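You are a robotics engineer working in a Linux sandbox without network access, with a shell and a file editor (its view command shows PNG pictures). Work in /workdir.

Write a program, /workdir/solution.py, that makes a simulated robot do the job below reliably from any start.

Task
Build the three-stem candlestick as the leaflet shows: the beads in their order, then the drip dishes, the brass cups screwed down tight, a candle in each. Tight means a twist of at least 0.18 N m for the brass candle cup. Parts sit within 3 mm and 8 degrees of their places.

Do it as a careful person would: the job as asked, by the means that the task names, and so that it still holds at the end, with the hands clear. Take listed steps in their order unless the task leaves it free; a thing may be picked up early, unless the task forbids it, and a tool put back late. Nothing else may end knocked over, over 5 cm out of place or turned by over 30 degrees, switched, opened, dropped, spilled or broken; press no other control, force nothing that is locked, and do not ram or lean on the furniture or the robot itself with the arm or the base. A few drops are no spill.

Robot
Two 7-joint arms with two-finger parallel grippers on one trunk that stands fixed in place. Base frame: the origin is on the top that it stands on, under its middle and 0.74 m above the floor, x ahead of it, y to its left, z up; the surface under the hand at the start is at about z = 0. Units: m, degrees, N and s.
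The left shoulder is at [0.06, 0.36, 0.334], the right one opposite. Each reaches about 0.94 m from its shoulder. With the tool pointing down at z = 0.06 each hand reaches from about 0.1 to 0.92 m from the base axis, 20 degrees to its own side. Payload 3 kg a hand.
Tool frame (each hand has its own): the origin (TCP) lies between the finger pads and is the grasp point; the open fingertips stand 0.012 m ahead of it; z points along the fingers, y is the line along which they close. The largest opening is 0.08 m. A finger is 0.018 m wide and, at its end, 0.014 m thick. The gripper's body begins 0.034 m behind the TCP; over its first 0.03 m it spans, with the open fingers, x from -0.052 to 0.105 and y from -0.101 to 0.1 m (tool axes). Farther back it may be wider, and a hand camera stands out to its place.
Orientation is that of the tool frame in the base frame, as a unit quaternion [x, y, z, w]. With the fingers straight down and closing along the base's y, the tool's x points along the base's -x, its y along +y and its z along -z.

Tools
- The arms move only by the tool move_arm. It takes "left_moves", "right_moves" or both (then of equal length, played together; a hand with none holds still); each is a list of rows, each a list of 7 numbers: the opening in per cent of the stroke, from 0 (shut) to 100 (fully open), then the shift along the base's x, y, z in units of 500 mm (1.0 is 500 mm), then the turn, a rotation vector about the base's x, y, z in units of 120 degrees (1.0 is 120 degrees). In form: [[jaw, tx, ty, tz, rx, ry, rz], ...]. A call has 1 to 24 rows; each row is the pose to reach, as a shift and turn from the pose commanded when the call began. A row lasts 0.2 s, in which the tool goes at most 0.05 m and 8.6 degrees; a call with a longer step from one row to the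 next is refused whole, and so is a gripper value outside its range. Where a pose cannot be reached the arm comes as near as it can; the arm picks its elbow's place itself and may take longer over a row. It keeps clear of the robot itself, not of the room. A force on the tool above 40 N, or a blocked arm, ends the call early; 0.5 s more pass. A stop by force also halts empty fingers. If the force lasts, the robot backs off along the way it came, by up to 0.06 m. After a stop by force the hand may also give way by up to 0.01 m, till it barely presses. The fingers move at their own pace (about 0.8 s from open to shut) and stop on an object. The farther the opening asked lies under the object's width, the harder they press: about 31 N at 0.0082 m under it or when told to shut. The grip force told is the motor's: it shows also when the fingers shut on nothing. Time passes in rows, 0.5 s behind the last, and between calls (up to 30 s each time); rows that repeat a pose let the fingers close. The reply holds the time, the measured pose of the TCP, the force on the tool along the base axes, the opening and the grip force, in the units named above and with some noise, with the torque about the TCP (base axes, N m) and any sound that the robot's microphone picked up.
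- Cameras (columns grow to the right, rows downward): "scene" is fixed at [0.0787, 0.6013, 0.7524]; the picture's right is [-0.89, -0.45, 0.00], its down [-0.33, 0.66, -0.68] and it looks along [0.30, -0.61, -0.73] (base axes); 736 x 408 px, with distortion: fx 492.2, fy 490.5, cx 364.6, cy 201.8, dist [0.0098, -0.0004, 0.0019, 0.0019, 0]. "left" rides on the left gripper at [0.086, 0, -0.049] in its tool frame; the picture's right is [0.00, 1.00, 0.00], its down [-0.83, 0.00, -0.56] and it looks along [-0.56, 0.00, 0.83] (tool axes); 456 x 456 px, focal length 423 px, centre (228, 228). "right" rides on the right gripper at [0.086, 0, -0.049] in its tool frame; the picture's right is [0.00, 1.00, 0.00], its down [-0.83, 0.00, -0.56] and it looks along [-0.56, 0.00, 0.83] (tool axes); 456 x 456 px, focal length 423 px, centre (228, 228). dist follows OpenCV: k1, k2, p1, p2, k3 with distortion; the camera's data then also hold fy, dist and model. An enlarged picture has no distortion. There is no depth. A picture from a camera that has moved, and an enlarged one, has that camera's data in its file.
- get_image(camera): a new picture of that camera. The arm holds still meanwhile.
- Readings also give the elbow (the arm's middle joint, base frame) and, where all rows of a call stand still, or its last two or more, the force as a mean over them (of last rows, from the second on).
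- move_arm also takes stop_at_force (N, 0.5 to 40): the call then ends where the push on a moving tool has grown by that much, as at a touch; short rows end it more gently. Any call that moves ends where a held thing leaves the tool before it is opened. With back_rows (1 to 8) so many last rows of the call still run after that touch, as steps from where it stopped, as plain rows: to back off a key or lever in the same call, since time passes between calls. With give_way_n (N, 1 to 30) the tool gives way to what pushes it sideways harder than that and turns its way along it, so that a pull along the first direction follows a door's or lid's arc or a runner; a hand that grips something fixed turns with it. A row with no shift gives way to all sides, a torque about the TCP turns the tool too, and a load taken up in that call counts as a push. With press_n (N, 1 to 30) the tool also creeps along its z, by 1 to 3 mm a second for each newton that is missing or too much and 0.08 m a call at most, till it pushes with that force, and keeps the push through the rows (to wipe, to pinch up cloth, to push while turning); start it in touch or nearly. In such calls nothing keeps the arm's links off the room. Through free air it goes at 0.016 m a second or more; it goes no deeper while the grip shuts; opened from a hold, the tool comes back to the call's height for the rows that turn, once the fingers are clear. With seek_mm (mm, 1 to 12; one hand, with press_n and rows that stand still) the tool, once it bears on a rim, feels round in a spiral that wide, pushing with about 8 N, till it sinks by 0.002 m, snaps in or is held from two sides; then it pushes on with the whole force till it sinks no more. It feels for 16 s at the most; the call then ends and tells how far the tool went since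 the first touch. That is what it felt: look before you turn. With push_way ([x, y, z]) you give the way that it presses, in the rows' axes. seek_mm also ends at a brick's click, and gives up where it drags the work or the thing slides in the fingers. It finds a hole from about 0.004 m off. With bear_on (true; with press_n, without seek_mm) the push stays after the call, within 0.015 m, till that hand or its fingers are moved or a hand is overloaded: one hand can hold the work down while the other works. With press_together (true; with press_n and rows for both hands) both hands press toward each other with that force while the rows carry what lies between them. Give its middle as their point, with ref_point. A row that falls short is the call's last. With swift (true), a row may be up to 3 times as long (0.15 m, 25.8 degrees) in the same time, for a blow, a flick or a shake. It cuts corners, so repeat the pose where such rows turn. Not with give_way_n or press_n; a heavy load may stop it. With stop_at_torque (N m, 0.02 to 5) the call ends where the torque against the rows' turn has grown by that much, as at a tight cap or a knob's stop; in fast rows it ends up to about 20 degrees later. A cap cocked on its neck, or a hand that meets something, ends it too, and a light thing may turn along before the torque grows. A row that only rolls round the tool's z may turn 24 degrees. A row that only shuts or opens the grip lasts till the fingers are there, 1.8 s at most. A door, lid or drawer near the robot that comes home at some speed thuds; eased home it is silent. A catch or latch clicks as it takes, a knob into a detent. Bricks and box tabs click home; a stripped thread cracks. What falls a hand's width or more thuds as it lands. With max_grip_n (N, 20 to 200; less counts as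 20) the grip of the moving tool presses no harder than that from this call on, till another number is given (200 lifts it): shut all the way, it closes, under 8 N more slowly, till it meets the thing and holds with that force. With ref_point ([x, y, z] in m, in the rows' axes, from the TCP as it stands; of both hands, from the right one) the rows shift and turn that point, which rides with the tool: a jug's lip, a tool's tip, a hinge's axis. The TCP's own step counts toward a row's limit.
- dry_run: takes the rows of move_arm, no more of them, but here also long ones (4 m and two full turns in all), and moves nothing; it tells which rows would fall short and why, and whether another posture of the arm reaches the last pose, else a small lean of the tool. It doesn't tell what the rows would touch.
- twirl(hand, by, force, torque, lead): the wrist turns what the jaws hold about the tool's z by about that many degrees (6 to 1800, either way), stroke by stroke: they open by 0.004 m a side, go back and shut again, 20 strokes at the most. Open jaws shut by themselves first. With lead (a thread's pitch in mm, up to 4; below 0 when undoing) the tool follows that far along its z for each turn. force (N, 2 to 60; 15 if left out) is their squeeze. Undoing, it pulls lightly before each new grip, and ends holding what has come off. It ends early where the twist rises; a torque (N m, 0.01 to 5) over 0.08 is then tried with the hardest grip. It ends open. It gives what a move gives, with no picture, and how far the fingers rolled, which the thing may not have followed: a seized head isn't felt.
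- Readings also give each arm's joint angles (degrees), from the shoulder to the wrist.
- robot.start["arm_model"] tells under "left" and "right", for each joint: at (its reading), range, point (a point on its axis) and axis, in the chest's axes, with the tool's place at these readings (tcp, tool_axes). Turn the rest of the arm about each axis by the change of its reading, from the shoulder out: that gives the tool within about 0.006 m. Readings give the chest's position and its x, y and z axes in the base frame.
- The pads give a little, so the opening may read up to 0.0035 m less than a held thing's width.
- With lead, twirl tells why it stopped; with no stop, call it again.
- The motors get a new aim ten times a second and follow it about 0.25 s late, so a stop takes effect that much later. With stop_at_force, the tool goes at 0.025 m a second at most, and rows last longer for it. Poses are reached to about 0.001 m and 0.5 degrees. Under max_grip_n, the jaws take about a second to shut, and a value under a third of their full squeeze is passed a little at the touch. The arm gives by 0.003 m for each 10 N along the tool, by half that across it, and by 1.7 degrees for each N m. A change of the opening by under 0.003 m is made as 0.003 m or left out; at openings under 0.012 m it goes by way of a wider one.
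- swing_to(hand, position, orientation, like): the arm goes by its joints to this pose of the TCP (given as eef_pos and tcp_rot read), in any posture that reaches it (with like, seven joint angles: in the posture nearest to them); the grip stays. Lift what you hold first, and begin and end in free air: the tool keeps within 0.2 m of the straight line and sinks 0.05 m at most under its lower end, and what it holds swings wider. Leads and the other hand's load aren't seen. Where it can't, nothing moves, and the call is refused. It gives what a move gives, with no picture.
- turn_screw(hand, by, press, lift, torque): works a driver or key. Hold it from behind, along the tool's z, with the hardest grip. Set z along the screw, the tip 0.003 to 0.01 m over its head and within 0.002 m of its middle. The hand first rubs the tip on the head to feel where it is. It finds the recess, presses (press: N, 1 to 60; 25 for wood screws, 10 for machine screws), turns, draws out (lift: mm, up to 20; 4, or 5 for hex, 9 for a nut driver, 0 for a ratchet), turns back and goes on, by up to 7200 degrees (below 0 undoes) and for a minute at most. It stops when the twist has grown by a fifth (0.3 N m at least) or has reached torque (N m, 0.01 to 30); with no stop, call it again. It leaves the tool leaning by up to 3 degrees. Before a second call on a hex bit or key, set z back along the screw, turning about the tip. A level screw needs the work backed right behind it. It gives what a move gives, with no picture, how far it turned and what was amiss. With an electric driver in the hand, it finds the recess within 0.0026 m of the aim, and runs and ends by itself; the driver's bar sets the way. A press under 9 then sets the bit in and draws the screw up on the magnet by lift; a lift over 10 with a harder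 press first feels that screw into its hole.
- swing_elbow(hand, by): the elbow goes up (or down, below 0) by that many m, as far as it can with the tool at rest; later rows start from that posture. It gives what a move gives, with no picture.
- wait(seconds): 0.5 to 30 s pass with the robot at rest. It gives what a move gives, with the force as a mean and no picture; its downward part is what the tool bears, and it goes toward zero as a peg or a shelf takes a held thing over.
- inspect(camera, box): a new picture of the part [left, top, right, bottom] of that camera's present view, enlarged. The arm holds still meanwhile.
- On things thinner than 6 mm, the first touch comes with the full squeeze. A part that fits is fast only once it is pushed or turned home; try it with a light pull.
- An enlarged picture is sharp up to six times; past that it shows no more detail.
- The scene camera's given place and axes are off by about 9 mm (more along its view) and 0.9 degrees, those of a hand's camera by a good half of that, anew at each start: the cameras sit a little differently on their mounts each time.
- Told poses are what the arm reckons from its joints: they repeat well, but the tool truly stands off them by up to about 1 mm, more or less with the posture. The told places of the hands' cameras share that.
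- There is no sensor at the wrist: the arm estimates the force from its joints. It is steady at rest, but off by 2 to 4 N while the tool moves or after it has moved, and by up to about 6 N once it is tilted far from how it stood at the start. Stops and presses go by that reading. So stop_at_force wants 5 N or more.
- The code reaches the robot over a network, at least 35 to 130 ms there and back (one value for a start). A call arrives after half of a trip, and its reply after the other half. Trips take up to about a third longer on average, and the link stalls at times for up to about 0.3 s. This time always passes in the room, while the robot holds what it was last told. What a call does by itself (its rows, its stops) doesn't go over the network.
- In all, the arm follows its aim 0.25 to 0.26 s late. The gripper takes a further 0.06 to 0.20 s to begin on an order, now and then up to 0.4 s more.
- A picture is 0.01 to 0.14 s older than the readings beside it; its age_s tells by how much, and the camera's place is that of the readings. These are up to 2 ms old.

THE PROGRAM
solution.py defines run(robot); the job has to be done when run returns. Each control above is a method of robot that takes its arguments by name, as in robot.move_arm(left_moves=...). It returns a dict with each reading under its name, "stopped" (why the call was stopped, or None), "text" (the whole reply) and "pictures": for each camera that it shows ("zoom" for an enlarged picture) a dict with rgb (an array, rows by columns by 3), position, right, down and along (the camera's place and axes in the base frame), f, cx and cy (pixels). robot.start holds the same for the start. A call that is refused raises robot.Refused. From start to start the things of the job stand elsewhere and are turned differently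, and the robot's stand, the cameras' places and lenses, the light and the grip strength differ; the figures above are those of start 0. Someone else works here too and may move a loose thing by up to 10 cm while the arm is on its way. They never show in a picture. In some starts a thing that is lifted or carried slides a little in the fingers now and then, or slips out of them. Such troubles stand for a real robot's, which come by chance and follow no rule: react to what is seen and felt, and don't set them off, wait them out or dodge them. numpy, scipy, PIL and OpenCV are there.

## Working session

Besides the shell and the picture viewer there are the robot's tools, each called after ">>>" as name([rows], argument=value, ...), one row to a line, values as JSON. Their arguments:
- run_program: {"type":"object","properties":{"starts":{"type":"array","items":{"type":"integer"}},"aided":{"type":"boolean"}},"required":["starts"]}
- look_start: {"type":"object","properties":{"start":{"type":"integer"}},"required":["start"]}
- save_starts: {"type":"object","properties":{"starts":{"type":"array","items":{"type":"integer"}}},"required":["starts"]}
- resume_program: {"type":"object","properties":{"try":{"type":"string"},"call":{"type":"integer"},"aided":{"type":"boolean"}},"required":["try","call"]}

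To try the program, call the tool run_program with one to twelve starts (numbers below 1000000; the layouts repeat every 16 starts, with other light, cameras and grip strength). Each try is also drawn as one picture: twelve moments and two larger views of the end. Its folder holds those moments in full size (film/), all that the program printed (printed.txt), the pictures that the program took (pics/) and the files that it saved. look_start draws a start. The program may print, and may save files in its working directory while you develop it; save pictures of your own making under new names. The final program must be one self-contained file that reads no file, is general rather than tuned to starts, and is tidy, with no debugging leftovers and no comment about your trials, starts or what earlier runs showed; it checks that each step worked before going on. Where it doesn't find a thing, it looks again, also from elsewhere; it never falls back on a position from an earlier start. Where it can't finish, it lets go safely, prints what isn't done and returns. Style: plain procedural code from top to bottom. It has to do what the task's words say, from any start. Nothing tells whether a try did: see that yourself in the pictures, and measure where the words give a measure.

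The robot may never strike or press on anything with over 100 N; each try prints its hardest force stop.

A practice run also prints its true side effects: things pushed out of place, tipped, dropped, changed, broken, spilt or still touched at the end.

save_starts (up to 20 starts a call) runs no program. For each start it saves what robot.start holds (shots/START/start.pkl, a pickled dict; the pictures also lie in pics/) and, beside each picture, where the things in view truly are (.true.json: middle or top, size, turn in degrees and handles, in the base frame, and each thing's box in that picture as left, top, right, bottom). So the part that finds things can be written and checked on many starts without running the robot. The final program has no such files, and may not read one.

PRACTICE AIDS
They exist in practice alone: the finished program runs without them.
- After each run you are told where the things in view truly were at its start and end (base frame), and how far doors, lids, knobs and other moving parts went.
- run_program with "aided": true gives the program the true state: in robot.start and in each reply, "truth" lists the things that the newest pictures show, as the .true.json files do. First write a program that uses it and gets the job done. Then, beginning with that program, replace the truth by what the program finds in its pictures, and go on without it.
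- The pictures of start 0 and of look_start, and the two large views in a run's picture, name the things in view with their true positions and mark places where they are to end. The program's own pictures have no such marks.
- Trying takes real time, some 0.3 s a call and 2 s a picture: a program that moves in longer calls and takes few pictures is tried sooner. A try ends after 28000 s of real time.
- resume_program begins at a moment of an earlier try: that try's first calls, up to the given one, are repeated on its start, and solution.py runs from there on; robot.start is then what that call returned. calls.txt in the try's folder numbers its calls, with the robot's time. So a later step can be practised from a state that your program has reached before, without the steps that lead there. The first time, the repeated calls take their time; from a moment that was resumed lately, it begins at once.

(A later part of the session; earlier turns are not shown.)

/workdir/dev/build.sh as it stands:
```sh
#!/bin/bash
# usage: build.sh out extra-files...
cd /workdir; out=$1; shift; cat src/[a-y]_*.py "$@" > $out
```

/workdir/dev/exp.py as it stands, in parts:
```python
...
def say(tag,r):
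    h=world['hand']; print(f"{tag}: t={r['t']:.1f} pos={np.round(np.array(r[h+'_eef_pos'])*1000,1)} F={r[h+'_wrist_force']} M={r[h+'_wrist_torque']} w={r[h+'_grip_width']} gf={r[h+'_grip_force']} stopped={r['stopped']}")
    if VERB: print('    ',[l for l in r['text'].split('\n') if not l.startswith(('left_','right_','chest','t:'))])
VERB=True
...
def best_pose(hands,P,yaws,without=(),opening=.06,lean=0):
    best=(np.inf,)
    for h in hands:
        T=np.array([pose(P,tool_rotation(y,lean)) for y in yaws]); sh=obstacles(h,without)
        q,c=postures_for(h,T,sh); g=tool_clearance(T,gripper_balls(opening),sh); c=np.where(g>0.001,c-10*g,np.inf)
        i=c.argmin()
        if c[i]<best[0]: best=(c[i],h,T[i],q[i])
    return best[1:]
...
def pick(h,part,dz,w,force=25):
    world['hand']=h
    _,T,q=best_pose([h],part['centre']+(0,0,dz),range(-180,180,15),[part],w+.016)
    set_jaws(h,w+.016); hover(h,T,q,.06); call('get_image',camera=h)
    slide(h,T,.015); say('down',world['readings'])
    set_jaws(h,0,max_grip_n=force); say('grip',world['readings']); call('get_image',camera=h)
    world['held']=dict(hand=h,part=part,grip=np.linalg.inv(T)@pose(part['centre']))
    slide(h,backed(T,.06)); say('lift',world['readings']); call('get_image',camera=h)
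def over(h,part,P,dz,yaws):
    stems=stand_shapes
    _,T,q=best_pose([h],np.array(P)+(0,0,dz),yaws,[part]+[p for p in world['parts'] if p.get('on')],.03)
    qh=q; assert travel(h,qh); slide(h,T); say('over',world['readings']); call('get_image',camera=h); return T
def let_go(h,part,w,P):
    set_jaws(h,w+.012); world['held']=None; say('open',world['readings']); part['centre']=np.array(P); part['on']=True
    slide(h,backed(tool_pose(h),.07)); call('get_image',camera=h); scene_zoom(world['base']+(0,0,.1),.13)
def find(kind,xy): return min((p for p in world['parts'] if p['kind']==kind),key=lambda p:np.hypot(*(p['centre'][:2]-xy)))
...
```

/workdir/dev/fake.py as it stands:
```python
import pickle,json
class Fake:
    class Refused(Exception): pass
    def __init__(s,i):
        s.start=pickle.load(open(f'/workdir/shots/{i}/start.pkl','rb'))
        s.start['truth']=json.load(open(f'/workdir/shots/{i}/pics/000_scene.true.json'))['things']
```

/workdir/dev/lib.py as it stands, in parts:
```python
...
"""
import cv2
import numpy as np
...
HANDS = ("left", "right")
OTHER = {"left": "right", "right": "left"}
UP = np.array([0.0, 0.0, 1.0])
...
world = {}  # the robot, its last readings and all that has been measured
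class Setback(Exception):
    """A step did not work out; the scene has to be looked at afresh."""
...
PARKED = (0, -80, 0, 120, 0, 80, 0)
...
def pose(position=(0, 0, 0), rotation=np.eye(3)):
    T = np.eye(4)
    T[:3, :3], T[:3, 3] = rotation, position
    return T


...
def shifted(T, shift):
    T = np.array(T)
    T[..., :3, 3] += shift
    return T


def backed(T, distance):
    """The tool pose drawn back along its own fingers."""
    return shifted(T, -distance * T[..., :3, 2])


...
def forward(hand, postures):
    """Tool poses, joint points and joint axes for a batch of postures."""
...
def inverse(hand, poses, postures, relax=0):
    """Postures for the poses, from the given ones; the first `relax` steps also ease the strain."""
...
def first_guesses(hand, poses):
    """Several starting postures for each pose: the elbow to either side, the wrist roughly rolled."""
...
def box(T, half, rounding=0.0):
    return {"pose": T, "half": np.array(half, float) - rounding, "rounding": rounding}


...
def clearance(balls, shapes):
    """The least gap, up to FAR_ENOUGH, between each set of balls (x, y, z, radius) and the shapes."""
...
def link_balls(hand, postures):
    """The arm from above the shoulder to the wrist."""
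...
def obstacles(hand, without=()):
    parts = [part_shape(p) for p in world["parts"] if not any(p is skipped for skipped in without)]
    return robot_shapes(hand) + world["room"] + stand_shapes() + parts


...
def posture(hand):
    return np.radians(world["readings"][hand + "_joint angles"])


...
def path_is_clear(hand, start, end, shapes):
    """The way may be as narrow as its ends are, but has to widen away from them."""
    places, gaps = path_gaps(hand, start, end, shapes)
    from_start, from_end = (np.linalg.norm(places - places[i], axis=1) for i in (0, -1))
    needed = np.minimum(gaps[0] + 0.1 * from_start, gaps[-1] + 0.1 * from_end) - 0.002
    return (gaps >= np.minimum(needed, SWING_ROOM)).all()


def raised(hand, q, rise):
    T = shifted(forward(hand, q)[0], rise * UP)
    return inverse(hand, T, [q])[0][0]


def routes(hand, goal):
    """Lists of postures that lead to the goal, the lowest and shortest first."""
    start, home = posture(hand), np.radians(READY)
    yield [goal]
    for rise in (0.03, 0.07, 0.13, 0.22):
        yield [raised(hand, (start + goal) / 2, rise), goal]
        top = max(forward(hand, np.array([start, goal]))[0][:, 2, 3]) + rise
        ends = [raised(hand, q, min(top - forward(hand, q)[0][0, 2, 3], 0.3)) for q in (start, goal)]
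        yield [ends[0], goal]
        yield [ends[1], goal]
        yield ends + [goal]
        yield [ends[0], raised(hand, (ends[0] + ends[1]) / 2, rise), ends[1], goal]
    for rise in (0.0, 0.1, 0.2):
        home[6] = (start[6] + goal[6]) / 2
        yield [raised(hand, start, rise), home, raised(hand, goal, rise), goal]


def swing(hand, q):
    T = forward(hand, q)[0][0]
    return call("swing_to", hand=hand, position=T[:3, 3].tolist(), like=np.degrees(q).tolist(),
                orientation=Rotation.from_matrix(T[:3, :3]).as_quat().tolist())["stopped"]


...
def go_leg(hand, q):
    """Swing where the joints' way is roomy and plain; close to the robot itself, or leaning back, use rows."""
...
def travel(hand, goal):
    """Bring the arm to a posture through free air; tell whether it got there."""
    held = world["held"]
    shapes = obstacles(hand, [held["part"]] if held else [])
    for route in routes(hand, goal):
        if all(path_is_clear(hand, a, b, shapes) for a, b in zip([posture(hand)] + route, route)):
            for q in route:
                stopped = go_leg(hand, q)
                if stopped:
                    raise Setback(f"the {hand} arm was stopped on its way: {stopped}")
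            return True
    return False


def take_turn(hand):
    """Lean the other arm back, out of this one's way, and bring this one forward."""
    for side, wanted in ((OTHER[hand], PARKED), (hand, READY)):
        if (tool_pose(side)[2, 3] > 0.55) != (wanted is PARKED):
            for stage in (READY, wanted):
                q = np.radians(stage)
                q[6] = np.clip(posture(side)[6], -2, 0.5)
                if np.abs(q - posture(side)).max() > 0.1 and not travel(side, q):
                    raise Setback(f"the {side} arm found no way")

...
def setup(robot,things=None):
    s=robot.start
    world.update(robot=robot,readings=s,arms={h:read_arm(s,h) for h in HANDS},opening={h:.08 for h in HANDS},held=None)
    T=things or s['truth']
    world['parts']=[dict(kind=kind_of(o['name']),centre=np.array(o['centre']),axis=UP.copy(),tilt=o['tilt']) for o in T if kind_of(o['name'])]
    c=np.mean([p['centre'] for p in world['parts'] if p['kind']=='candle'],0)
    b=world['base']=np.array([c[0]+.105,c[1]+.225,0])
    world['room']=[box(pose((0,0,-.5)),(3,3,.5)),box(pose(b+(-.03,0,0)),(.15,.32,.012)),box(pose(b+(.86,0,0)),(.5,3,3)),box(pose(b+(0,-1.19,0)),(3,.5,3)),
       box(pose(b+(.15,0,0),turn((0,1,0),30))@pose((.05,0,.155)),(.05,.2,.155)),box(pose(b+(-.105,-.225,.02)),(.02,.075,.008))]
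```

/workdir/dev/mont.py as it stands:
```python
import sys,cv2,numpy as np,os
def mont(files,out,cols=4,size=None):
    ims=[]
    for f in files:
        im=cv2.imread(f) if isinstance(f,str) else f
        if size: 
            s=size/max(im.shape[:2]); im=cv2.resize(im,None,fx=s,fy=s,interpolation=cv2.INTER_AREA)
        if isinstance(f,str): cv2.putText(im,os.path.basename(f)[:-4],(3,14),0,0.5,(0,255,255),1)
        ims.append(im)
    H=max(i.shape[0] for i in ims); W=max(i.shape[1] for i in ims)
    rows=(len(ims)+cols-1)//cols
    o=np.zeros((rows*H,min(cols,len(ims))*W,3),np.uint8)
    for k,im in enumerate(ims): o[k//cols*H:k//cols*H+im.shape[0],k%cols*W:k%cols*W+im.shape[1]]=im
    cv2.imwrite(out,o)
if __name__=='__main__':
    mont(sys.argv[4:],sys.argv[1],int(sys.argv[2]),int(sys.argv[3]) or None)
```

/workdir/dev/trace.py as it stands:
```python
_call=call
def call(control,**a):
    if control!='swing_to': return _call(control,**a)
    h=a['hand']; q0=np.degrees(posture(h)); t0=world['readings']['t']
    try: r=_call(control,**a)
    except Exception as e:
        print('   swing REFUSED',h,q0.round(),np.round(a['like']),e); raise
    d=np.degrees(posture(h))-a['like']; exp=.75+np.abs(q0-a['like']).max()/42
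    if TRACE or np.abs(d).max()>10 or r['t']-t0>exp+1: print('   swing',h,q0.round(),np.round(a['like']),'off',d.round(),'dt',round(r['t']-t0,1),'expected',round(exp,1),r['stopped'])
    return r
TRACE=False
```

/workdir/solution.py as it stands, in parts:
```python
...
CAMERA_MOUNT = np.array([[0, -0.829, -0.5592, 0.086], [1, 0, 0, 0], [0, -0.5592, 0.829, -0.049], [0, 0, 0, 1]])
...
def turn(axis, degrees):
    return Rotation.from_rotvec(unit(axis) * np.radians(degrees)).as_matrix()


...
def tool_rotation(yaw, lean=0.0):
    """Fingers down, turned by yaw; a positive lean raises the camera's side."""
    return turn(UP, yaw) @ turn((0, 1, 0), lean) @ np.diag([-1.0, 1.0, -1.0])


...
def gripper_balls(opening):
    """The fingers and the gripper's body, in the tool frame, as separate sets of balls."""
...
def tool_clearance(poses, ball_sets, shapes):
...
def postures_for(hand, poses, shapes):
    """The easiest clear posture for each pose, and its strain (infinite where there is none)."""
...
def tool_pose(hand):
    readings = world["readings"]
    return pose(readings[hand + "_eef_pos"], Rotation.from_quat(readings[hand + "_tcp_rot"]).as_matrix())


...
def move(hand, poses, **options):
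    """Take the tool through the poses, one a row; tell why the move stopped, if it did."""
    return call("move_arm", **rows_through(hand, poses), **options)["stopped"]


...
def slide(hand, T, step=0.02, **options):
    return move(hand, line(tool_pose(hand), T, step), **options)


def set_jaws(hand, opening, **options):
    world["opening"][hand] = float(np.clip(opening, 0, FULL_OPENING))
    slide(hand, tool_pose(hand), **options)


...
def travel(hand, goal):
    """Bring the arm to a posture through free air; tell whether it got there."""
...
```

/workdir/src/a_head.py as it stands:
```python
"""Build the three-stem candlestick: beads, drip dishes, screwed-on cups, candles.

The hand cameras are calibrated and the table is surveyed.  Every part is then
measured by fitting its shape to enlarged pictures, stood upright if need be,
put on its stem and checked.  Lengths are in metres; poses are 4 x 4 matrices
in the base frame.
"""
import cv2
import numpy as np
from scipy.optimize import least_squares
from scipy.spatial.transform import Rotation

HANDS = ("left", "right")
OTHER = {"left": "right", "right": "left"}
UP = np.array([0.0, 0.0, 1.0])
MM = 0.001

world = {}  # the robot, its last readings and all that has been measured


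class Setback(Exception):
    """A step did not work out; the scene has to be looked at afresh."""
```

View /workdir/view/a.png

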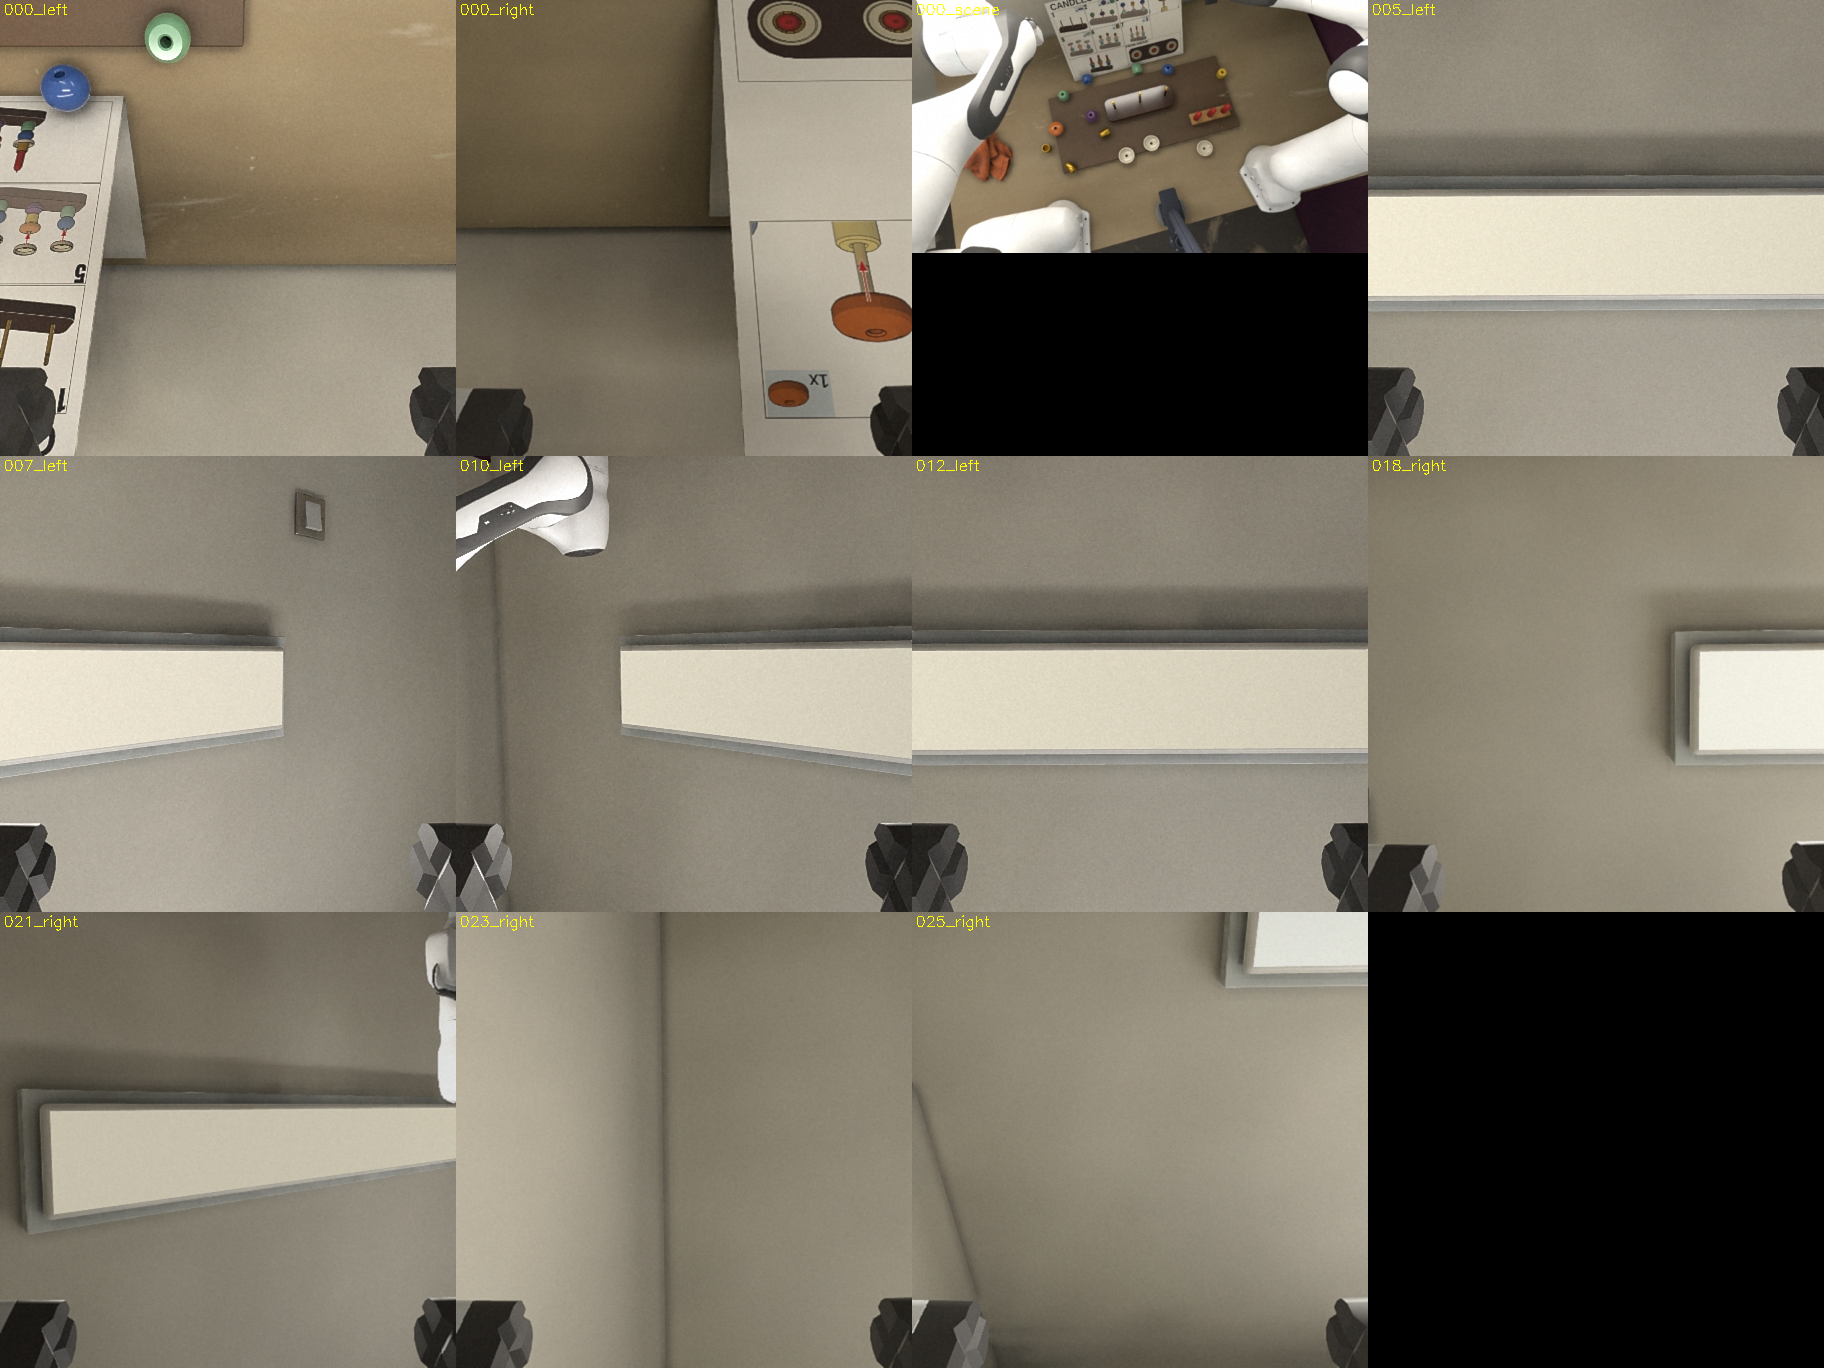

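```bash
cd /workdir
python3 - <<'E'
s=open('src/e_move.py').read()
a=s.index('def routes('); b=s.index('def swing(')
s=s[:a]+'''def waypoints(hand, start, goal):
    """Postures to travel by: above both ends, above the middle, and drawn in toward the shoulder."""
    ends = np.array([start, (start + goal) / 2, goal])
    poses = forward(hand, ends)[0]
    rises = (0.03, 0.07, 0.13, 0.22)
    above, reached = inverse(hand, np.concatenate([shifted(poses, rise * UP) for rise in rises]), np.tile(ends, (len(rises), 1)))
    drawn_in = [(q[0] + q[2], lift, 0, elbow, 0, np.radians(180) - lift - elbow, q[6])
                for q in ends for lift, elbow in np.radians([(-35, 135), (-25, 155), (-5, 140)])]
    return [start, goal] + list(above[reached]) + list(np.array(drawn_in))


def find_route(hand, goal, shapes):
    """The quickest clear chain of postures that leads to the goal, or None."""
    nodes = np.array(waypoints(hand, posture(hand), goal))
    seconds = 0.8 + np.degrees(np.abs(nodes[:, None] - nodes)).max(2) / 42
    seconds += 4 * np.linalg.norm(forward(hand, nodes)[0][:, None, :3, 3] - forward(hand, nodes)[0][:, :3, 3], axis=2)
    queue, settled = [(0, 0, [0])], set()
    while queue:
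        _, spent, chain = heapq.heappop(queue)
        last = chain[-1]
        if last in settled or (last and not path_is_clear(hand, nodes[chain[-2]], nodes[last], shapes)):
            continue
        if last == 1:
            return nodes[chain[1:]]
        settled.add(last)
        for other in set(range(len(nodes))) - settled:
            cost = spent + seconds[last, other]
            heapq.heappush(queue, (cost + (other != 1) * seconds[other, 1], cost, chain + [other]))
    return None


'''+s[b:]
a=s.index('def raised('); b=s.index('def waypoints(')
s=s[:a]+s[b:]
a=s.index('    for route in routes('); b=s.index('def take_turn')
s=s[:a]+'''    route = find_route(hand, goal, shapes)
    for q in [] if route is None else route:
        stopped = go_leg(hand, q)
        if stopped:
            raise Setback(f"the {hand} arm was stopped on its way: {stopped}")
    return route is not None


'''+s[b:]
open('src/e_move.py','w').write(s)
s=open('src/a_head.py').read().replace('import cv2','import heapq\n\nimport cv2');open('src/a_head.py','w').write(s)
s=open('dev/stub.py').read().replace("box(pose(b+(0,-1.19,0))","box(pose(b+(.74,0,1.25)),(.5,3,.5)),box(pose(b+(0,-1.19,0))");open('dev/stub.py','w').write(s)
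E
dev/build.sh dev/lib.py dev/stub.py dev/exp.py; cat > dev/t2.py <<'E'
exec(open('dev/lib.py').read())
from fake import Fake
import time
np.set_printoptions(precision=3,suppress=True,linewidth=200)
r=Fake(2); setup(r)
world['readings']['left_joint angles']=list(PARKED)
h='right'; part=find('green',(.485,.258))
_,T,q=best_pose([h],part['centre']+(0,0,.005),range(-180,180,15),[part],.052)
qh=inverse(h,backed(T,.06)[None],[q])[0][0]
t=time.time(); R=find_route(h,qh,obstacles(h)); print(time.time()-t); print(np.degrees(R).round(),forward(h,R)[0][:,:3,3])
E
python3 dev/t2.py; dev/build.sh solution.py dev/stub.py dev/trace.py dev/exp.py
```

```text
0.09872555732727051
[[  35.   -5.    0.  140.    0.   45.  -55.]
 [  54.   53.    3.   73.   -3.   54. -123.]] [[ 0.447 -0.089  0.236]
 [ 0.485  0.258  0.094]]
```

>>> run_program(starts=[2], aided=true)

```text
start 2: the program ran to its end; ended at 207 s after 85 calls; force stops 0; side effects: none; picture: runs/015_start2/film.png
truly, at the start (base frame, m): green barrel bead middle [0.485, 0.258, 0.029], turned 21.0 degrees; blue round bead middle [0.483, -0.131, 0.028], turned -158.0 degrees; drip dish middle [0.217, 0.094, 0.02], turned 36.0 degrees; purple spindle bead middle [0.385, 0.178, 0.028], turned -118.0 degrees; yellow drum bead middle [0.415, -0.313, 0.027], turned -163.0 degrees; orange disc bead middle [0.374, 0.31, 0.023], turned -173.0 degrees; drip dish middle [0.236, 0.0, 0.02], turned -113.0 degrees; green barrel bead middle [0.518, -0.024, 0.018], turned 90.0 degrees; blue round bead middle [0.527, 0.164, 0.02], turned -55.0 degrees; drip dish middle [0.172, -0.174, 0.008], turned 127.0 degrees; red candle middle [0.28, -0.175, 0.053], turned -90.0 degrees; red candle middle [0.28,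 -0.225, 0.053], turned -90.0 degrees; red candle middle [0.28, -0.275, 0.053], turned -90.0 degrees; brass candle cup middle [0.313, 0.147, 0.026], turned 32.0 degrees; brass candle cup middle [0.314, 0.356, 0.017], turned 92.0 degrees; brass candle cup middle [0.227, 0.288, 0.026], turned -6.0 degrees
truly, at the end (base frame, m): green barrel bead middle [0.385, 0.09, 0.059], turned -134.0 degrees; blue round bead middle [0.385, 0.089, 0.092], turned -143.0 degrees; drip dish middle [0.217, 0.094, 0.02], turned 36.0 degrees; purple spindle bead middle [0.385, 0.178, 0.028], turned -118.0 degrees; orange disc bead middle [0.374, 0.31, 0.023], turned -173.0 degrees; drip dish middle [0.385, 0.089, 0.116], turned -128.0 degrees; green barrel bead middle [0.518, -0.024, 0.018], turned 90.0 degrees; blue round bead middle [0.527, 0.164, 0.02], turned -55.0 degrees; drip dish middle [0.172, -0.174, 0.008], turned 127.0 degrees; red candle middle [0.28, -0.175, 0.053], turned -90.0 degrees; red candle middle [0.28, -0.225, 0.053], turned -90.0 degrees; red candle middle [0.28, -0.275, 0.053], turned -90.0 degrees; brass candle cup middle [0.315, 0.148, 0.026], turned 18.0 degrees; brass candle cup middle [0.385, 0.09, 0.131], turned -147.0 degrees; brass candle cup middle [0.229, 0.285, 0.026], turned -55.0 degrees; candlestick base middle [0.385, 0.0, 0.076], turned -90.0 degrees
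along as the tool got
     ["right joints allow a turn about the tool's z of: [130.0, -270.0]", "stopped in row 7 (right hand): the force on the tool changed by as much as was asked; the commanded pose now lies on the row's line, as far along as the tool got"]
open: t=64.2 pos=[384.9  90.  121.5] F=[-1.2, 0.4, -0.7] M=[-0.04, -0.2, 0.13] w=0.0659 gf=0.0 stopped=None
     ["right joints allow a turn about the tool's z of: [130.0, -270.0]"]
down: t=78.3 pos=[314.3 356.4  27.5] F=[-2.0, 2.5, -0.8] M=[-0.2, -0.36, 0.07] w=0.0441 gf=0.0 stopped=None
     ["right joints allow a turn about the tool's z of: [310.0, -40.0]"]
grip: t=80.0 pos=[314.3 356.2  27.3] F=[-1.9, 2.7, -0.6] M=[-0.2, -0.37, 0.09] w=0.0277 gf=22.6 stopped=None
     ["right joints allow a turn about the tool's z of: [310.0, -40.0]"]
lift: t=81.3 pos=[314.7 355.9  86.8] F=[0.0, 2.1, -1.4] M=[-0.2, -0.15, 0.09] w=0.0277 gf=23.3 stopped=None
     ["right joints allow a turn about the tool's z of: [310.0, -40.0]"]
over: t=88.9 pos=[385.1  89.3 161.6] F=[-0.5, 1.6, -2.0] M=[-0.2, -0.15, 0.1] w=0.0277 gf=22.8 stopped=None
     ["right joints allow a turn about the tool's z of: [100.0, -270.0]"]
touch: t=91.3 pos=[385.   90.5 146.3] F=[-1.1, -0.6, -0.1] M=[0.21, -0.19, 0.03] w=0.0277 gf=23.0 stopped=stopped in row 8 (right hand): the force on the tool changed by as much as was asked; the commanded pose now lies on the row's line, as far along as the tool got
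     ["right joints allow a turn about the tool's z of: [100.0, -270.0]", "stopped in row 8 (right hand): the force on the tool changed by as much as was asked; the commanded pose now lies on the row's line, as far along as the tool got"]
wait: t=93.2 pos=[385.   90.5 146.3] F=[-1.1, -0.6, -0.4] M=[0.21, -0.19, 0.03] w=0.0277 gf=22.9 stopped=None
     []
twirl: t=141.8 pos=[384.8  90.2 144.1] F=[-0.7, 0.5, -0.6] M=[0.06, -0.14, 0.08] w=0.0429 gf=0.0 stopped=None
     ['fingers rolled: 720.0', 'strokes: 5']
[39.6, 18.0, 14.6, 125.9, -7.8, 37.3, 29.8]
twirl: t=193.4 pos=[383.8  89.9 141.1] F=[-0.2, 2.1, -2.3] M=[-0.22, -0.18, 0.08] w=0.0437 gf=0.1 stopped=None
     ['fingers rolled: 720.0', 'strokes: 5']
[37.2, 18.6, 17.0, 125.8, -9.3, 37.3, 31.6]
twirl: t=206.9 pos=[383.8  90.2 141.1] F=[0.7, 2.2, -1.5] M=[-0.17, 0.03, 0.1] w=0.0437 gf=0.0 stopped=the twist at the wrist rose to the torque asked for
     ['fingers rolled: 22.0', 'strokes: 2', 'stopped: the twist at the wrist rose to the torque asked for']
[40.8, 18.1, 13.3, 126.2, -6.4, 36.5, 55.9]
```

```bash
cd /workdir && grep -v "joints allow" runs/015_start2/printed.txt | cut -c1-220; python3 dev/mont.py view/a.png 7 270 $(ls runs/015_start2/pics/*.png | tail -n +4); ls runs/015_start2/pics/*.png | wc -l
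```

```text
down: t=13.5 pos=[485.3 257.6  34.6] F=[1.2, 2.5, 0.9] M=[-0.22, 0.14, 0.13] w=0.0519 gf=0.0 stopped=None
grip: t=15.1 pos=[485.3 257.5  34.4] F=[1.5, 2.5, 0.4] M=[-0.24, 0.19, 0.11] w=0.0355 gf=22.2 stopped=None
lift: t=16.5 pos=[484.9 257.4  93.5] F=[-1.2, -0.6, -0.4] M=[0.08, -0.18, -0.03] w=0.0355 gf=22.2 stopped=None
over: t=22.9 pos=[384.6  90.1 155.7] F=[-0.4, 0.4, -0.4] M=[0.04, -0.12, 0.12] w=0.0351 gf=21.7 stopped=None
thread: t=26.3 pos=[384.6  90.1  93.1] F=[-0.3, 1.0, 0.1] M=[-0.2, -0.18, 0.04] w=0.0351 gf=21.2 stopped=None
open: t=27.5 pos=[384.6  90.1  93.2] F=[-0.3, 1.1, 0.6] M=[-0.2, -0.19, 0.04] w=0.048 gf=0.1 stopped=None
down: t=34.4 pos=[ 483.2 -130.5   31. ] F=[-0.5, 0.8, -0.5] M=[0.02, -0.08, 0.08] w=0.0581 gf=0.0 stopped=None
grip: t=36.0 pos=[ 483.  -130.5   31. ] F=[-0.4, 0.8, -0.1] M=[0.01, -0.07, 0.07] w=0.0406 gf=23.2 stopped=None
lift: t=37.6 pos=[ 482.4 -131.8   91.2] F=[0.2, 1.1, -1.4] M=[-0.04, 0.08, -0.12] w=0.0406 gf=23.4 stopped=None
over: t=41.5 pos=[385.   90.3 153.2] F=[-0.2, 1.4, -1.9] M=[-0.17, -0.18, 0.0] w=0.0406 gf=23.4 stopped=None
thread: t=45.1 pos=[385.3  89.8  95.2] F=[1.7, 2.0, -0.8] M=[-0.3, 0.12, 0.19] w=0.0406 gf=23.0 stopped=stopped in row 13 (right hand): the force on the tool changed by as much as was asked; the commanded pose now lies o
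open: t=46.3 pos=[385.3  89.7  95.1] F=[1.6, 1.6, -1.3] M=[-0.3, 0.13, 0.18] w=0.0534 gf=0.0 stopped=None
down: t=53.5 pos=[236.   -0.4  25.9] F=[-0.5, 0.3, 2.0] M=[-0.08, -0.18, 0.06] w=0.0694 gf=0.2 stopped=None
grip: t=55.1 pos=[236.   -0.4  25.8] F=[-0.5, 0.2, 2.0] M=[-0.07, -0.17, 0.05] w=0.053 gf=21.5 stopped=None
lift: t=56.7 pos=[236.3   0.3  85.7] F=[-0.7, 1.1, -1.2] M=[-0.19, -0.09, -0.04] w=0.053 gf=21.7 stopped=None
over: t=60.6 pos=[384.8  90.  147.9] F=[-1.6, 0.7, -1.2] M=[-0.13, -0.29, 0.13] w=0.053 gf=22.4 stopped=None
thread: t=63.0 pos=[385.2  90.8 121.5] F=[-1.9, -0.6, 1.2] M=[0.04, -0.32, 0.11] w=0.053 gf=21.5 stopped=stopped in row 7 (right hand): the force on the tool changed by as much as was asked; the commanded pose now lies o
open: t=64.2 pos=[384.9  90.  121.5] F=[-1.2, 0.4, -0.7] M=[-0.04, -0.2, 0.13] w=0.0659 gf=0.0 stopped=None
down: t=78.3 pos=[314.3 356.4  27.5] F=[-2.0, 2.5, -0.8] M=[-0.2, -0.36, 0.07] w=0.0441 gf=0.0 stopped=None
grip: t=80.0 pos=[314.3 356.2  27.3] F=[-1.9, 2.7, -0.6] M=[-0.2, -0.37, 0.09] w=0.0277 gf=22.6 stopped=None
lift: t=81.3 pos=[314.7 355.9  86.8] F=[0.0, 2.1, -1.4] M=[-0.2, -0.15, 0.09] w=0.0277 gf=23.3 stopped=None
over: t=88.9 pos=[385.1  89.3 161.6] F=[-0.5, 1.6, -2.0] M=[-0.2, -0.15, 0.1] w=0.0277 gf=22.8 stopped=None
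touch: t=91.3 pos=[385.   90.5 146.3] F=[-1.1, -0.6, -0.1] M=[0.21, -0.19, 0.03] w=0.0277 gf=23.0 stopped=stopped in row 8 (right hand): the force on the tool changed by as much as was asked; the commanded pose now lies 
wait: t=93.2 pos=[385.   90.5 146.3] F=[-1.1, -0.6, -0.4] M=[0.21, -0.19, 0.03] w=0.0277 gf=22.9 stopped=None
     []
twirl: t=141.8 pos=[384.8  90.2 144.1] F=[-0.7, 0.5, -0.6] M=[0.06, -0.14, 0.08] w=0.0429 gf=0.0 stopped=None
     ['fingers rolled: 720.0', 'strokes: 5']
[39.6, 18.0, 14.6, 125.9, -7.8, 37.3, 29.8]
twirl: t=193.4 pos=[383.8  89.9 141.1] F=[-0.2, 2.1, -2.3] M=[-0.22, -0.18, 0.08] w=0.0437 gf=0.1 stopped=None
     ['fingers rolled: 720.0', 'strokes: 5']
[37.2, 18.6, 17.0, 125.8, -9.3, 37.3, 31.6]
twirl: t=206.9 pos=[383.8  90.2 141.1] F=[0.7, 2.2, -1.5] M=[-0.17, 0.03, 0.1] w=0.0437 gf=0.0 stopped=the twist at the wrist rose to the torque asked for
     ['fingers rolled: 22.0', 'strokes: 2', 'stopped: the twist at the wrist rose to the torque asked for']
[40.8, 18.1, 13.3, 126.2, -6.4, 36.5, 55.9]
36
```

View /workdir/view/a.png

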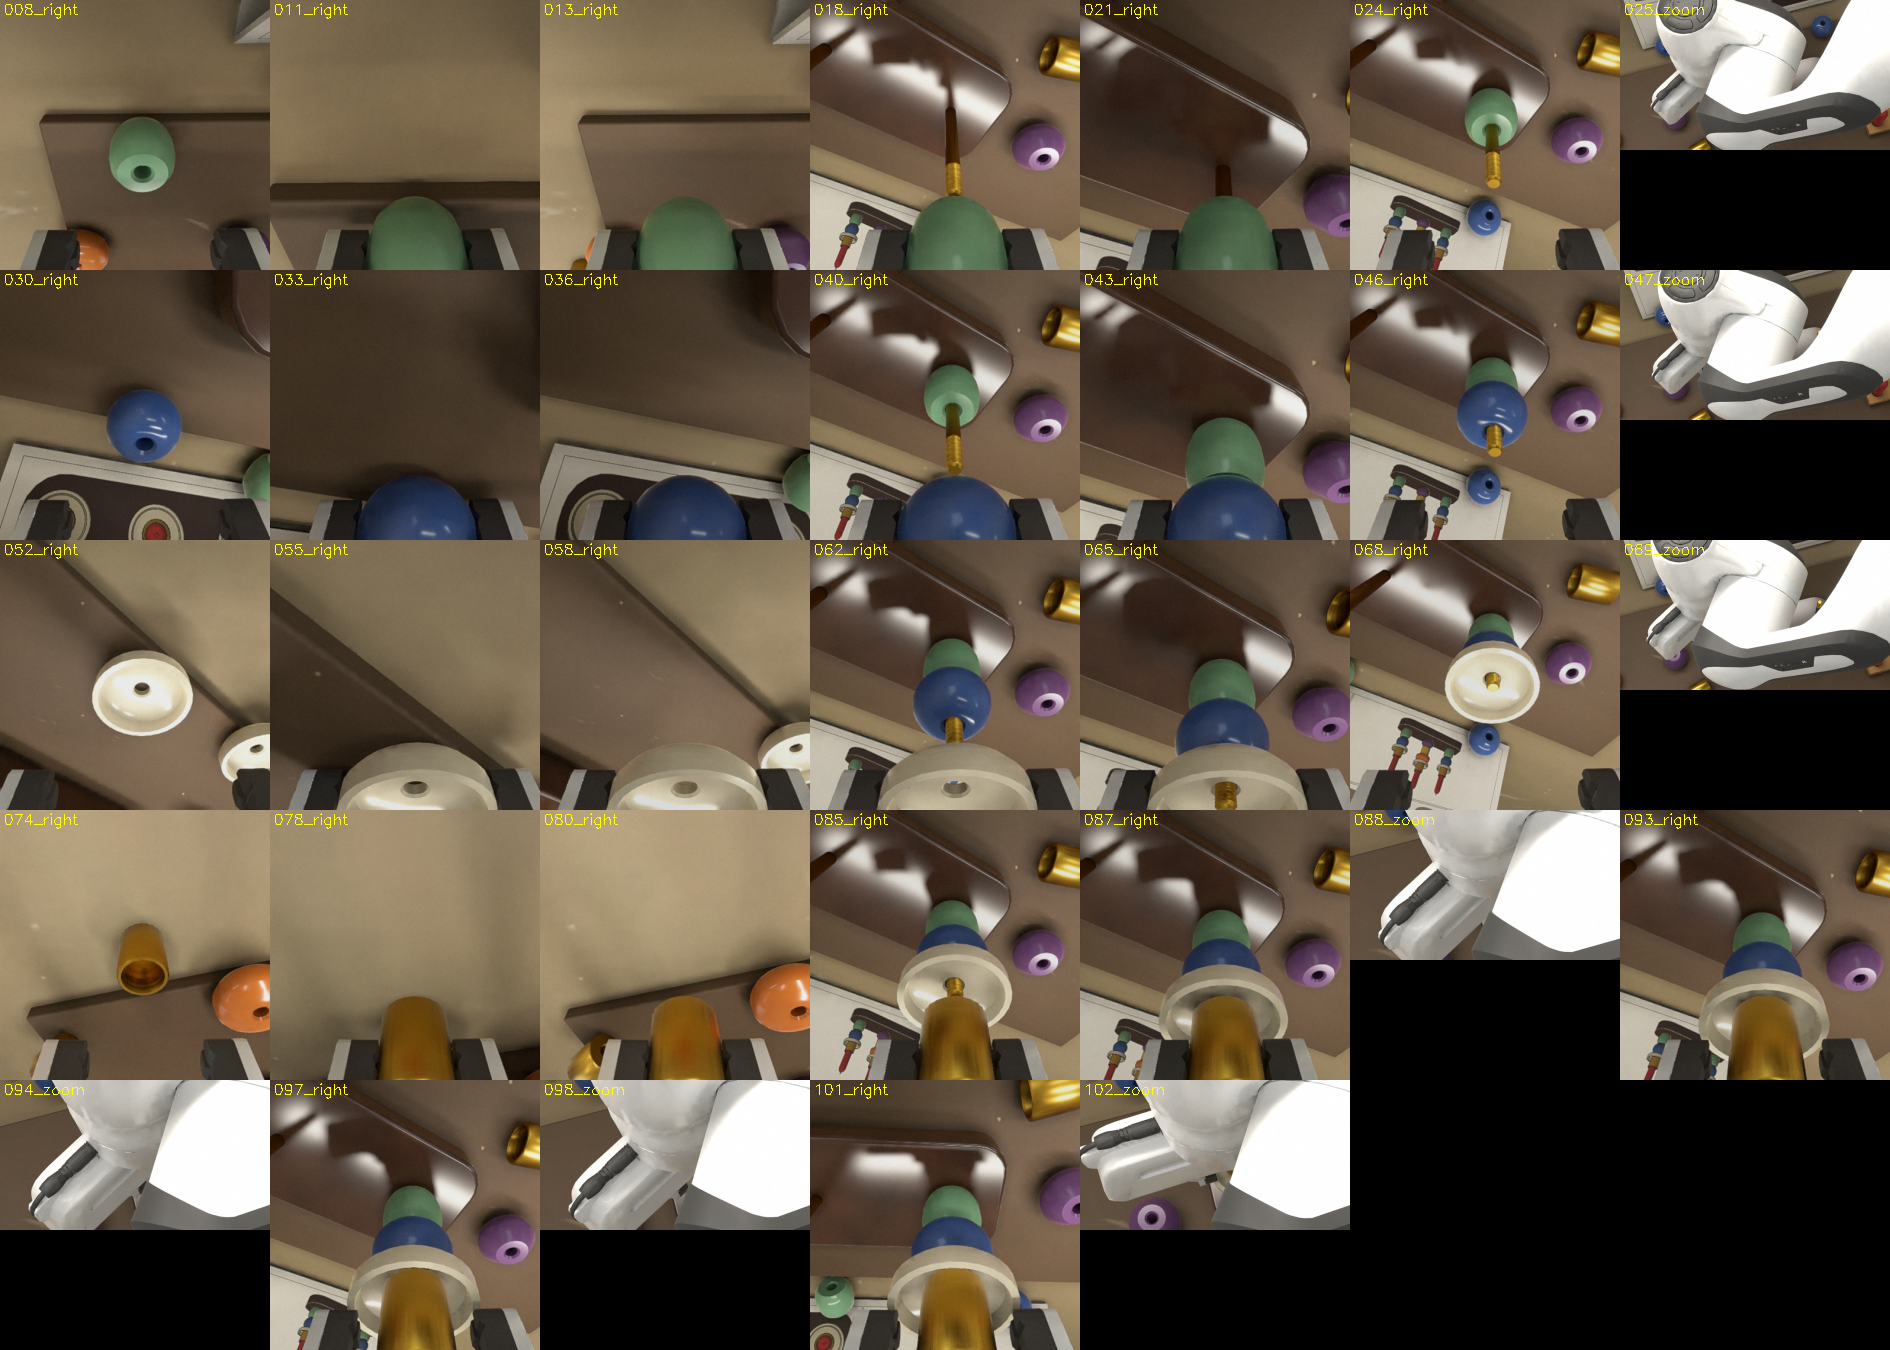

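```bash
cd /workdir
tail -12 runs/015_start2/calls.txt
cat > dev/exp2.py <<'E'
def resume(robot):
    from types import SimpleNamespace
    s=pickle.load(open('/workdir/shots/2/start.pkl','rb')); import json
    s['truth']=json.load(open('/workdir/shots/2/pics/000_scene.true.json'))['things']
    setup(SimpleNamespace(start=s)); world['robot']=robot; call('wait',seconds=.5)
    for k,xy,z in (('green',(.485,.258),.059),('blue',(.483,-.131),.092),('dish',(.236,0),.116),('cup',(.314,.356),.131)):
        p=find(k,xy); p['centre']=np.array([.385,.09,z]); p['on']=True
def scene_zoom(*a): pass
def run(robot):
    global VERB
    resume(robot); h=world['hand']='right'; VERB=False
    set_jaws(h,0,max_grip_n=200); say('grip',world['readings']); T0=tool_pose(h)
    for a in range(2,60,2):
        move(h,np.array([T0@pose(rotation=turn(UP,a))]*3)); r=world['readings']
        ang=Rotation.from_matrix(T0[:3,:3].T@tool_pose(h)[:3,:3]).as_rotvec(degrees=True)[2]
        print(a,round(ang,1),r[h+'_wrist_torque'],r[h+'_wrist_force'],r.get('sound'),r['stopped'])
        if r[h+'_wrist_torque'][2]>.42: break
    for i in range(2): say('wait',call('wait',seconds=2))
    set_jaws(h,.045); say('open',world['readings']); slide(h,backed(tool_pose(h),.07)); VERB=True
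    part=find('candle',(.28,-.175)); pick(h,part,.015,.02); slide(h,backed(tool_pose(h),.03))
    T=over(h,part,(.385,.09,.148),.056+.012,(45,60,30,135,-45))
    slide(h,shifted(T,(0,0,-.045)),.003,stop_at_force=6); say('touch',world['readings']); call('get_image',camera=h)
    slide(h,shifted(T,(0,0,-.045)),.003,stop_at_force=12); say('touch2',world['readings']); call('get_image',camera=h)
    let_go(h,part,.02,(.385,.09,.17))
    # stand a lying cup up
    cup=find('cup',(.313,.147)); cup['centre']=np.array([.315,.148,.026])
    for yaw,lean,d in ((0,10,.2),(100,-20,.2),(-80,-20,.2)):
        R=tool_rotation(yaw,lean); c=cup['centre']-R@CAMERA_MOUNT[:3,2]*d; T=pose(c-R@CAMERA_MOUNT[:3,3],R)
        q,cost=postures_for(h,T[None],obstacles(h))
        if np.isfinite(cost[0]) and tool_clearance(T[None],gripper_balls(.08),obstacles(h))[0]>.005 and travel(h,q[0]): call('inspect',camera=h,box=[158,158,298,298])
E
dev/build.sh solution.py dev/stub.py dev/trace.py dev/exp.py dev/exp2.py
```

```text
74 91.4 s get_image
75 91.5 s inspect
76 93.2 s wait
77 141.8 s twirl
78 141.9 s get_image
79 142.1 s inspect
80 193.4 s twirl
81 193.6 s get_image
82 193.7 s inspect
83 206.9 s twirl
84 207.0 s get_image
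85 207.2 s inspect
```

>>> resume_program(try="runs/015_start2", call=80, aided=true)

```text
start 2: the program crashed; ended at 219 s after 17 calls; force stops 0; side effects: none; picture: runs/016_start2/film.png
truly, at the start (base frame, m): green barrel bead middle [0.485, 0.258, 0.029], turned 21.0 degrees; blue round bead middle [0.483, -0.131, 0.028], turned -158.0 degrees; drip dish middle [0.217, 0.094, 0.02], turned 36.0 degrees; purple spindle bead middle [0.385, 0.178, 0.028], turned -118.0 degrees; yellow drum bead middle [0.415, -0.313, 0.027], turned -163.0 degrees; orange disc bead middle [0.374, 0.31, 0.023], turned -173.0 degrees; drip dish middle [0.236, 0.0, 0.02], turned -113.0 degrees; green barrel bead middle [0.518, -0.024, 0.018], turned 90.0 degrees; blue round bead middle [0.527, 0.164, 0.02], turned -55.0 degrees; drip dish middle [0.172, -0.174, 0.008], turned 127.0 degrees; red candle middle [0.28, -0.175, 0.053], turned -90.0 degrees; red candle middle [0.28, -0.225, 0.053], turned -90.0 degrees; red candle middle [0.28, -0.275, 0.053], turned -90.0 degrees; brass candle cup middle [0.313, 0.147, 0.026], turned 32.0 degrees; brass candle cup middle [0.314, 0.356, 0.017], turned 92.0 degrees; brass candle cup middle [0.227, 0.288, 0.026], turned -6.0 degrees
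truly, at the end (base frame, m): green barrel bead middle [0.386, 0.089, 0.059], turned -135.0 degrees; blue round bead middle [0.386, 0.089, 0.092], turned -143.0 degrees; drip dish middle [0.217, 0.094, 0.02], turned 36.0 degrees; purple spindle bead middle [0.385, 0.178, 0.028], turned -118.0 degrees; orange disc bead middle [0.374, 0.31, 0.023], turned -173.0 degrees; drip dish middle [0.386, 0.089, 0.116], turned -129.0 degrees; green barrel bead middle [0.518, -0.024, 0.018], turned 90.0 degrees; blue round bead middle [0.527, 0.164, 0.02], turned -55.0 degrees; drip dish middle [0.172, -0.174, 0.008], turned 127.0 degrees; red candle middle [0.28, -0.175, 0.053], turned -90.0 degrees; red candle middle [0.28, -0.225, 0.053], turned -90.0 degrees; red candle middle [0.28, -0.275, 0.053], turned -90.0 degrees; brass candle cup middle [0.315, 0.148, 0.026], turned 18.0 degrees; brass candle cup middle [0.386, 0.089, 0.131], turned -154.0 degrees; brass candle cup middle [0.229, 0.285, 0.026], turned -55.0 degrees; candlestick base middle [0.385, -0.001, 0.076], turned -90.0 degrees
grip: t=195.6 pos=[383.7  89.9 141.2] F=[0.2, 1.6, -2.4] M=[-0.15, -0.14, 0.08] w=0.0277 gf=38.9 stopped=None
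2 1.8 [-0.18, -0.2, 0.28] [-1.3, 1.1, 0.6] None None
4 4.0 [-0.17, -0.02, 0.27] [-0.6, 0.8, 0.4] None None
6 5.8 [0.03, -0.1, 0.26] [-1.4, 0.5, -1.1] None None
8 8.0 [0.13, 0.13, 0.2] [-0.2, -1.0, -1.1] None None
10 10.3 [0.15, 0.03, 0.21] [-0.2, 2.3, -1.3] None None
12 11.6 [0.19, -0.18, 0.31] [3.0, 3.9, -2.2] None None
14 13.9 [0.33, -0.47, 0.36] [0.7, 3.6, -3.1] None None
16 16.0 [0.15, -0.31, 0.38] [1.3, 4.7, -3.0] None None
18 17.7 [0.34, -0.16, 0.42] [0.9, 2.8, -3.2] None None
20 20.3 [0.43, 0.04, 0.39] [1.5, 2.0, -0.3] None None
22 21.9 [0.26, -0.01, 0.54] [2.1, 4.5, -2.1] None None
wait: t=212.7 pos=[384.   89.6 141.6] F=[1.9, 3.6, -1.7] M=[0.65, 0.03, 0.31] w=0.0277 gf=38.9 stopped=None
wait: t=215.3 pos=[384.   89.4 141.6] F=[2.8, 5.7, -3.3] M=[0.53, -0.16, 0.35] w=0.0277 gf=38.7 stopped=None
open: t=217.1 pos=[383.1  89.7 141.4] F=[0.8, 1.7, 1.1] M=[-0.12, -0.09, -0.04] w=0.0449 gf=0.1 stopped=None
Traceback (most recent call last):
  File "solution.py", line 542, in run
    part=find('candle',(.28,-.175)); pick(h,part,.015,.02); slide(h,backed(tool_pose(h),.03))
                                     ~~~~^^^^^^^^^^^^^^^^^
  File "solution.py", line 494, in pick
    _,T,q=best_pose([h],part['centre']+(0,0,dz),range(-180,180,15),[part],w+.016)
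    ^^^^^
ValueError: not enough values to unpack (expected 3, got 0)
```

```bash
cd /workdir && dev/build.sh dev/lib.py dev/stub.py dev/exp.py; cat > dev/t2.py <<'E'
exec(open('dev/lib.py').read())
from fake import Fake
import time
np.set_printoptions(precision=3,suppress=True,linewidth=200)
r=Fake(2); setup(r)
for h in HANDS:
  world['readings'][OTHER[h]+'_joint angles']=list(PARKED)
  for y0 in (-.175,-.225,-.275):
    part=find('candle',(.28,y0))
    T=np.array([pose(part['centre']+(0,0,.015),tool_rotation(y,0)) for y in range(-180,180,30)]); sh=obstacles(h,[part])
    q,c=postures_for(h,T,sh); g=tool_clearance(T,gripper_balls(.036),sh); print(h,y0,c,g)
    g0=first_guesses(h,T); q,ok=inverse(h,T,g0[:,0],26); print(ok,np.degrees(q[3]).round(),clearance(link_balls(h,q),sh))
E
python3 dev/t2.py
```

```text
left -0.175 [0.034 0.034 0.034 0.034 0.034 0.034 0.035 0.069 0.935 0.097 0.037 0.034] [-0.001  0.004  0.014  0.014  0.014  0.004 -0.001  0.004  0.014  0.014  0.014  0.004]
[ True  True  True  True  True  True  True  True  True  True  True  True] [ 63.  30.   5. 120.  -5.  30. -19.] [0.03  0.03  0.03  0.03  0.03  0.03  0.03  0.03  0.019 0.03  0.03  0.03 ]
left -0.225 [0.039 0.039 0.039 0.039 0.039 0.039 0.04  0.332   inf 0.097 0.041 0.039] [-0.001  0.004  0.014  0.014  0.014  0.004 -0.001  0.004  0.014  0.014  0.014  0.004]
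[ True  True  True  True  True  True  True  True False  True  True  True] [ 65.  36.   5. 110.  -5.  35. -18.] [ 0.03   0.03   0.03   0.03   0.03   0.03   0.03   0.016 -0.005  0.03   0.03   0.03 ]
left -0.275 [0.045 0.045 0.045 0.045 0.045 0.045 0.046   inf   inf 0.103 0.047 0.045] [-0.001  0.004  0.014  0.014  0.014  0.004 -0.001  0.004  0.014  0.014  0.014  0.004]
[ True  True  True  True  True  True  True  True False  True  True  True] [ 67.  42.   4.  98.  -4.  40. -16.] [ 0.03   0.03   0.03   0.03   0.03   0.03   0.03  -0.003 -0.029  0.03   0.03   0.03 ]
right -0.175 [inf inf inf inf inf inf inf inf inf inf inf inf] [-0.001  0.004  0.014  0.014  0.014  0.004 -0.001  0.004  0.014  0.014  0.014  0.004]
[False False False False False False False False False False False False] [ 27.  -0.  13. 172.   0.   5. 117.] [0.03 0.03 0.03 0.03 0.03 0.03 0.03 0.03 0.03 0.03 0.03 0.03]
right -0.225 [inf inf inf inf inf inf inf inf inf inf inf inf] [-0.001  0.004  0.014  0.014  0.014  0.004 -0.001  0.004  0.014  0.014  0.014  0.004]
[False False False False False False False False False False False False] [ 17.  -5.  23. 172.  22.   5. 107.] [0.03 0.03 0.03 0.03 0.03 0.03 0.03 0.03 0.03 0.03 0.03 0.03]
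right -0.275 [inf inf inf inf inf inf inf inf inf inf inf inf] [-0.001  0.004  0.014  0.014  0.014  0.004 -0.001  0.004  0.014  0.014  0.014  0.004]
[False False False False False False False False False False False False] [ 11. -11.  24. 172.  35.   8.  90.] [0.03 0.03 0.03 0.03 0.03 0.03 0.03 0.03 0.03 0.03 0.03 0.03]
```

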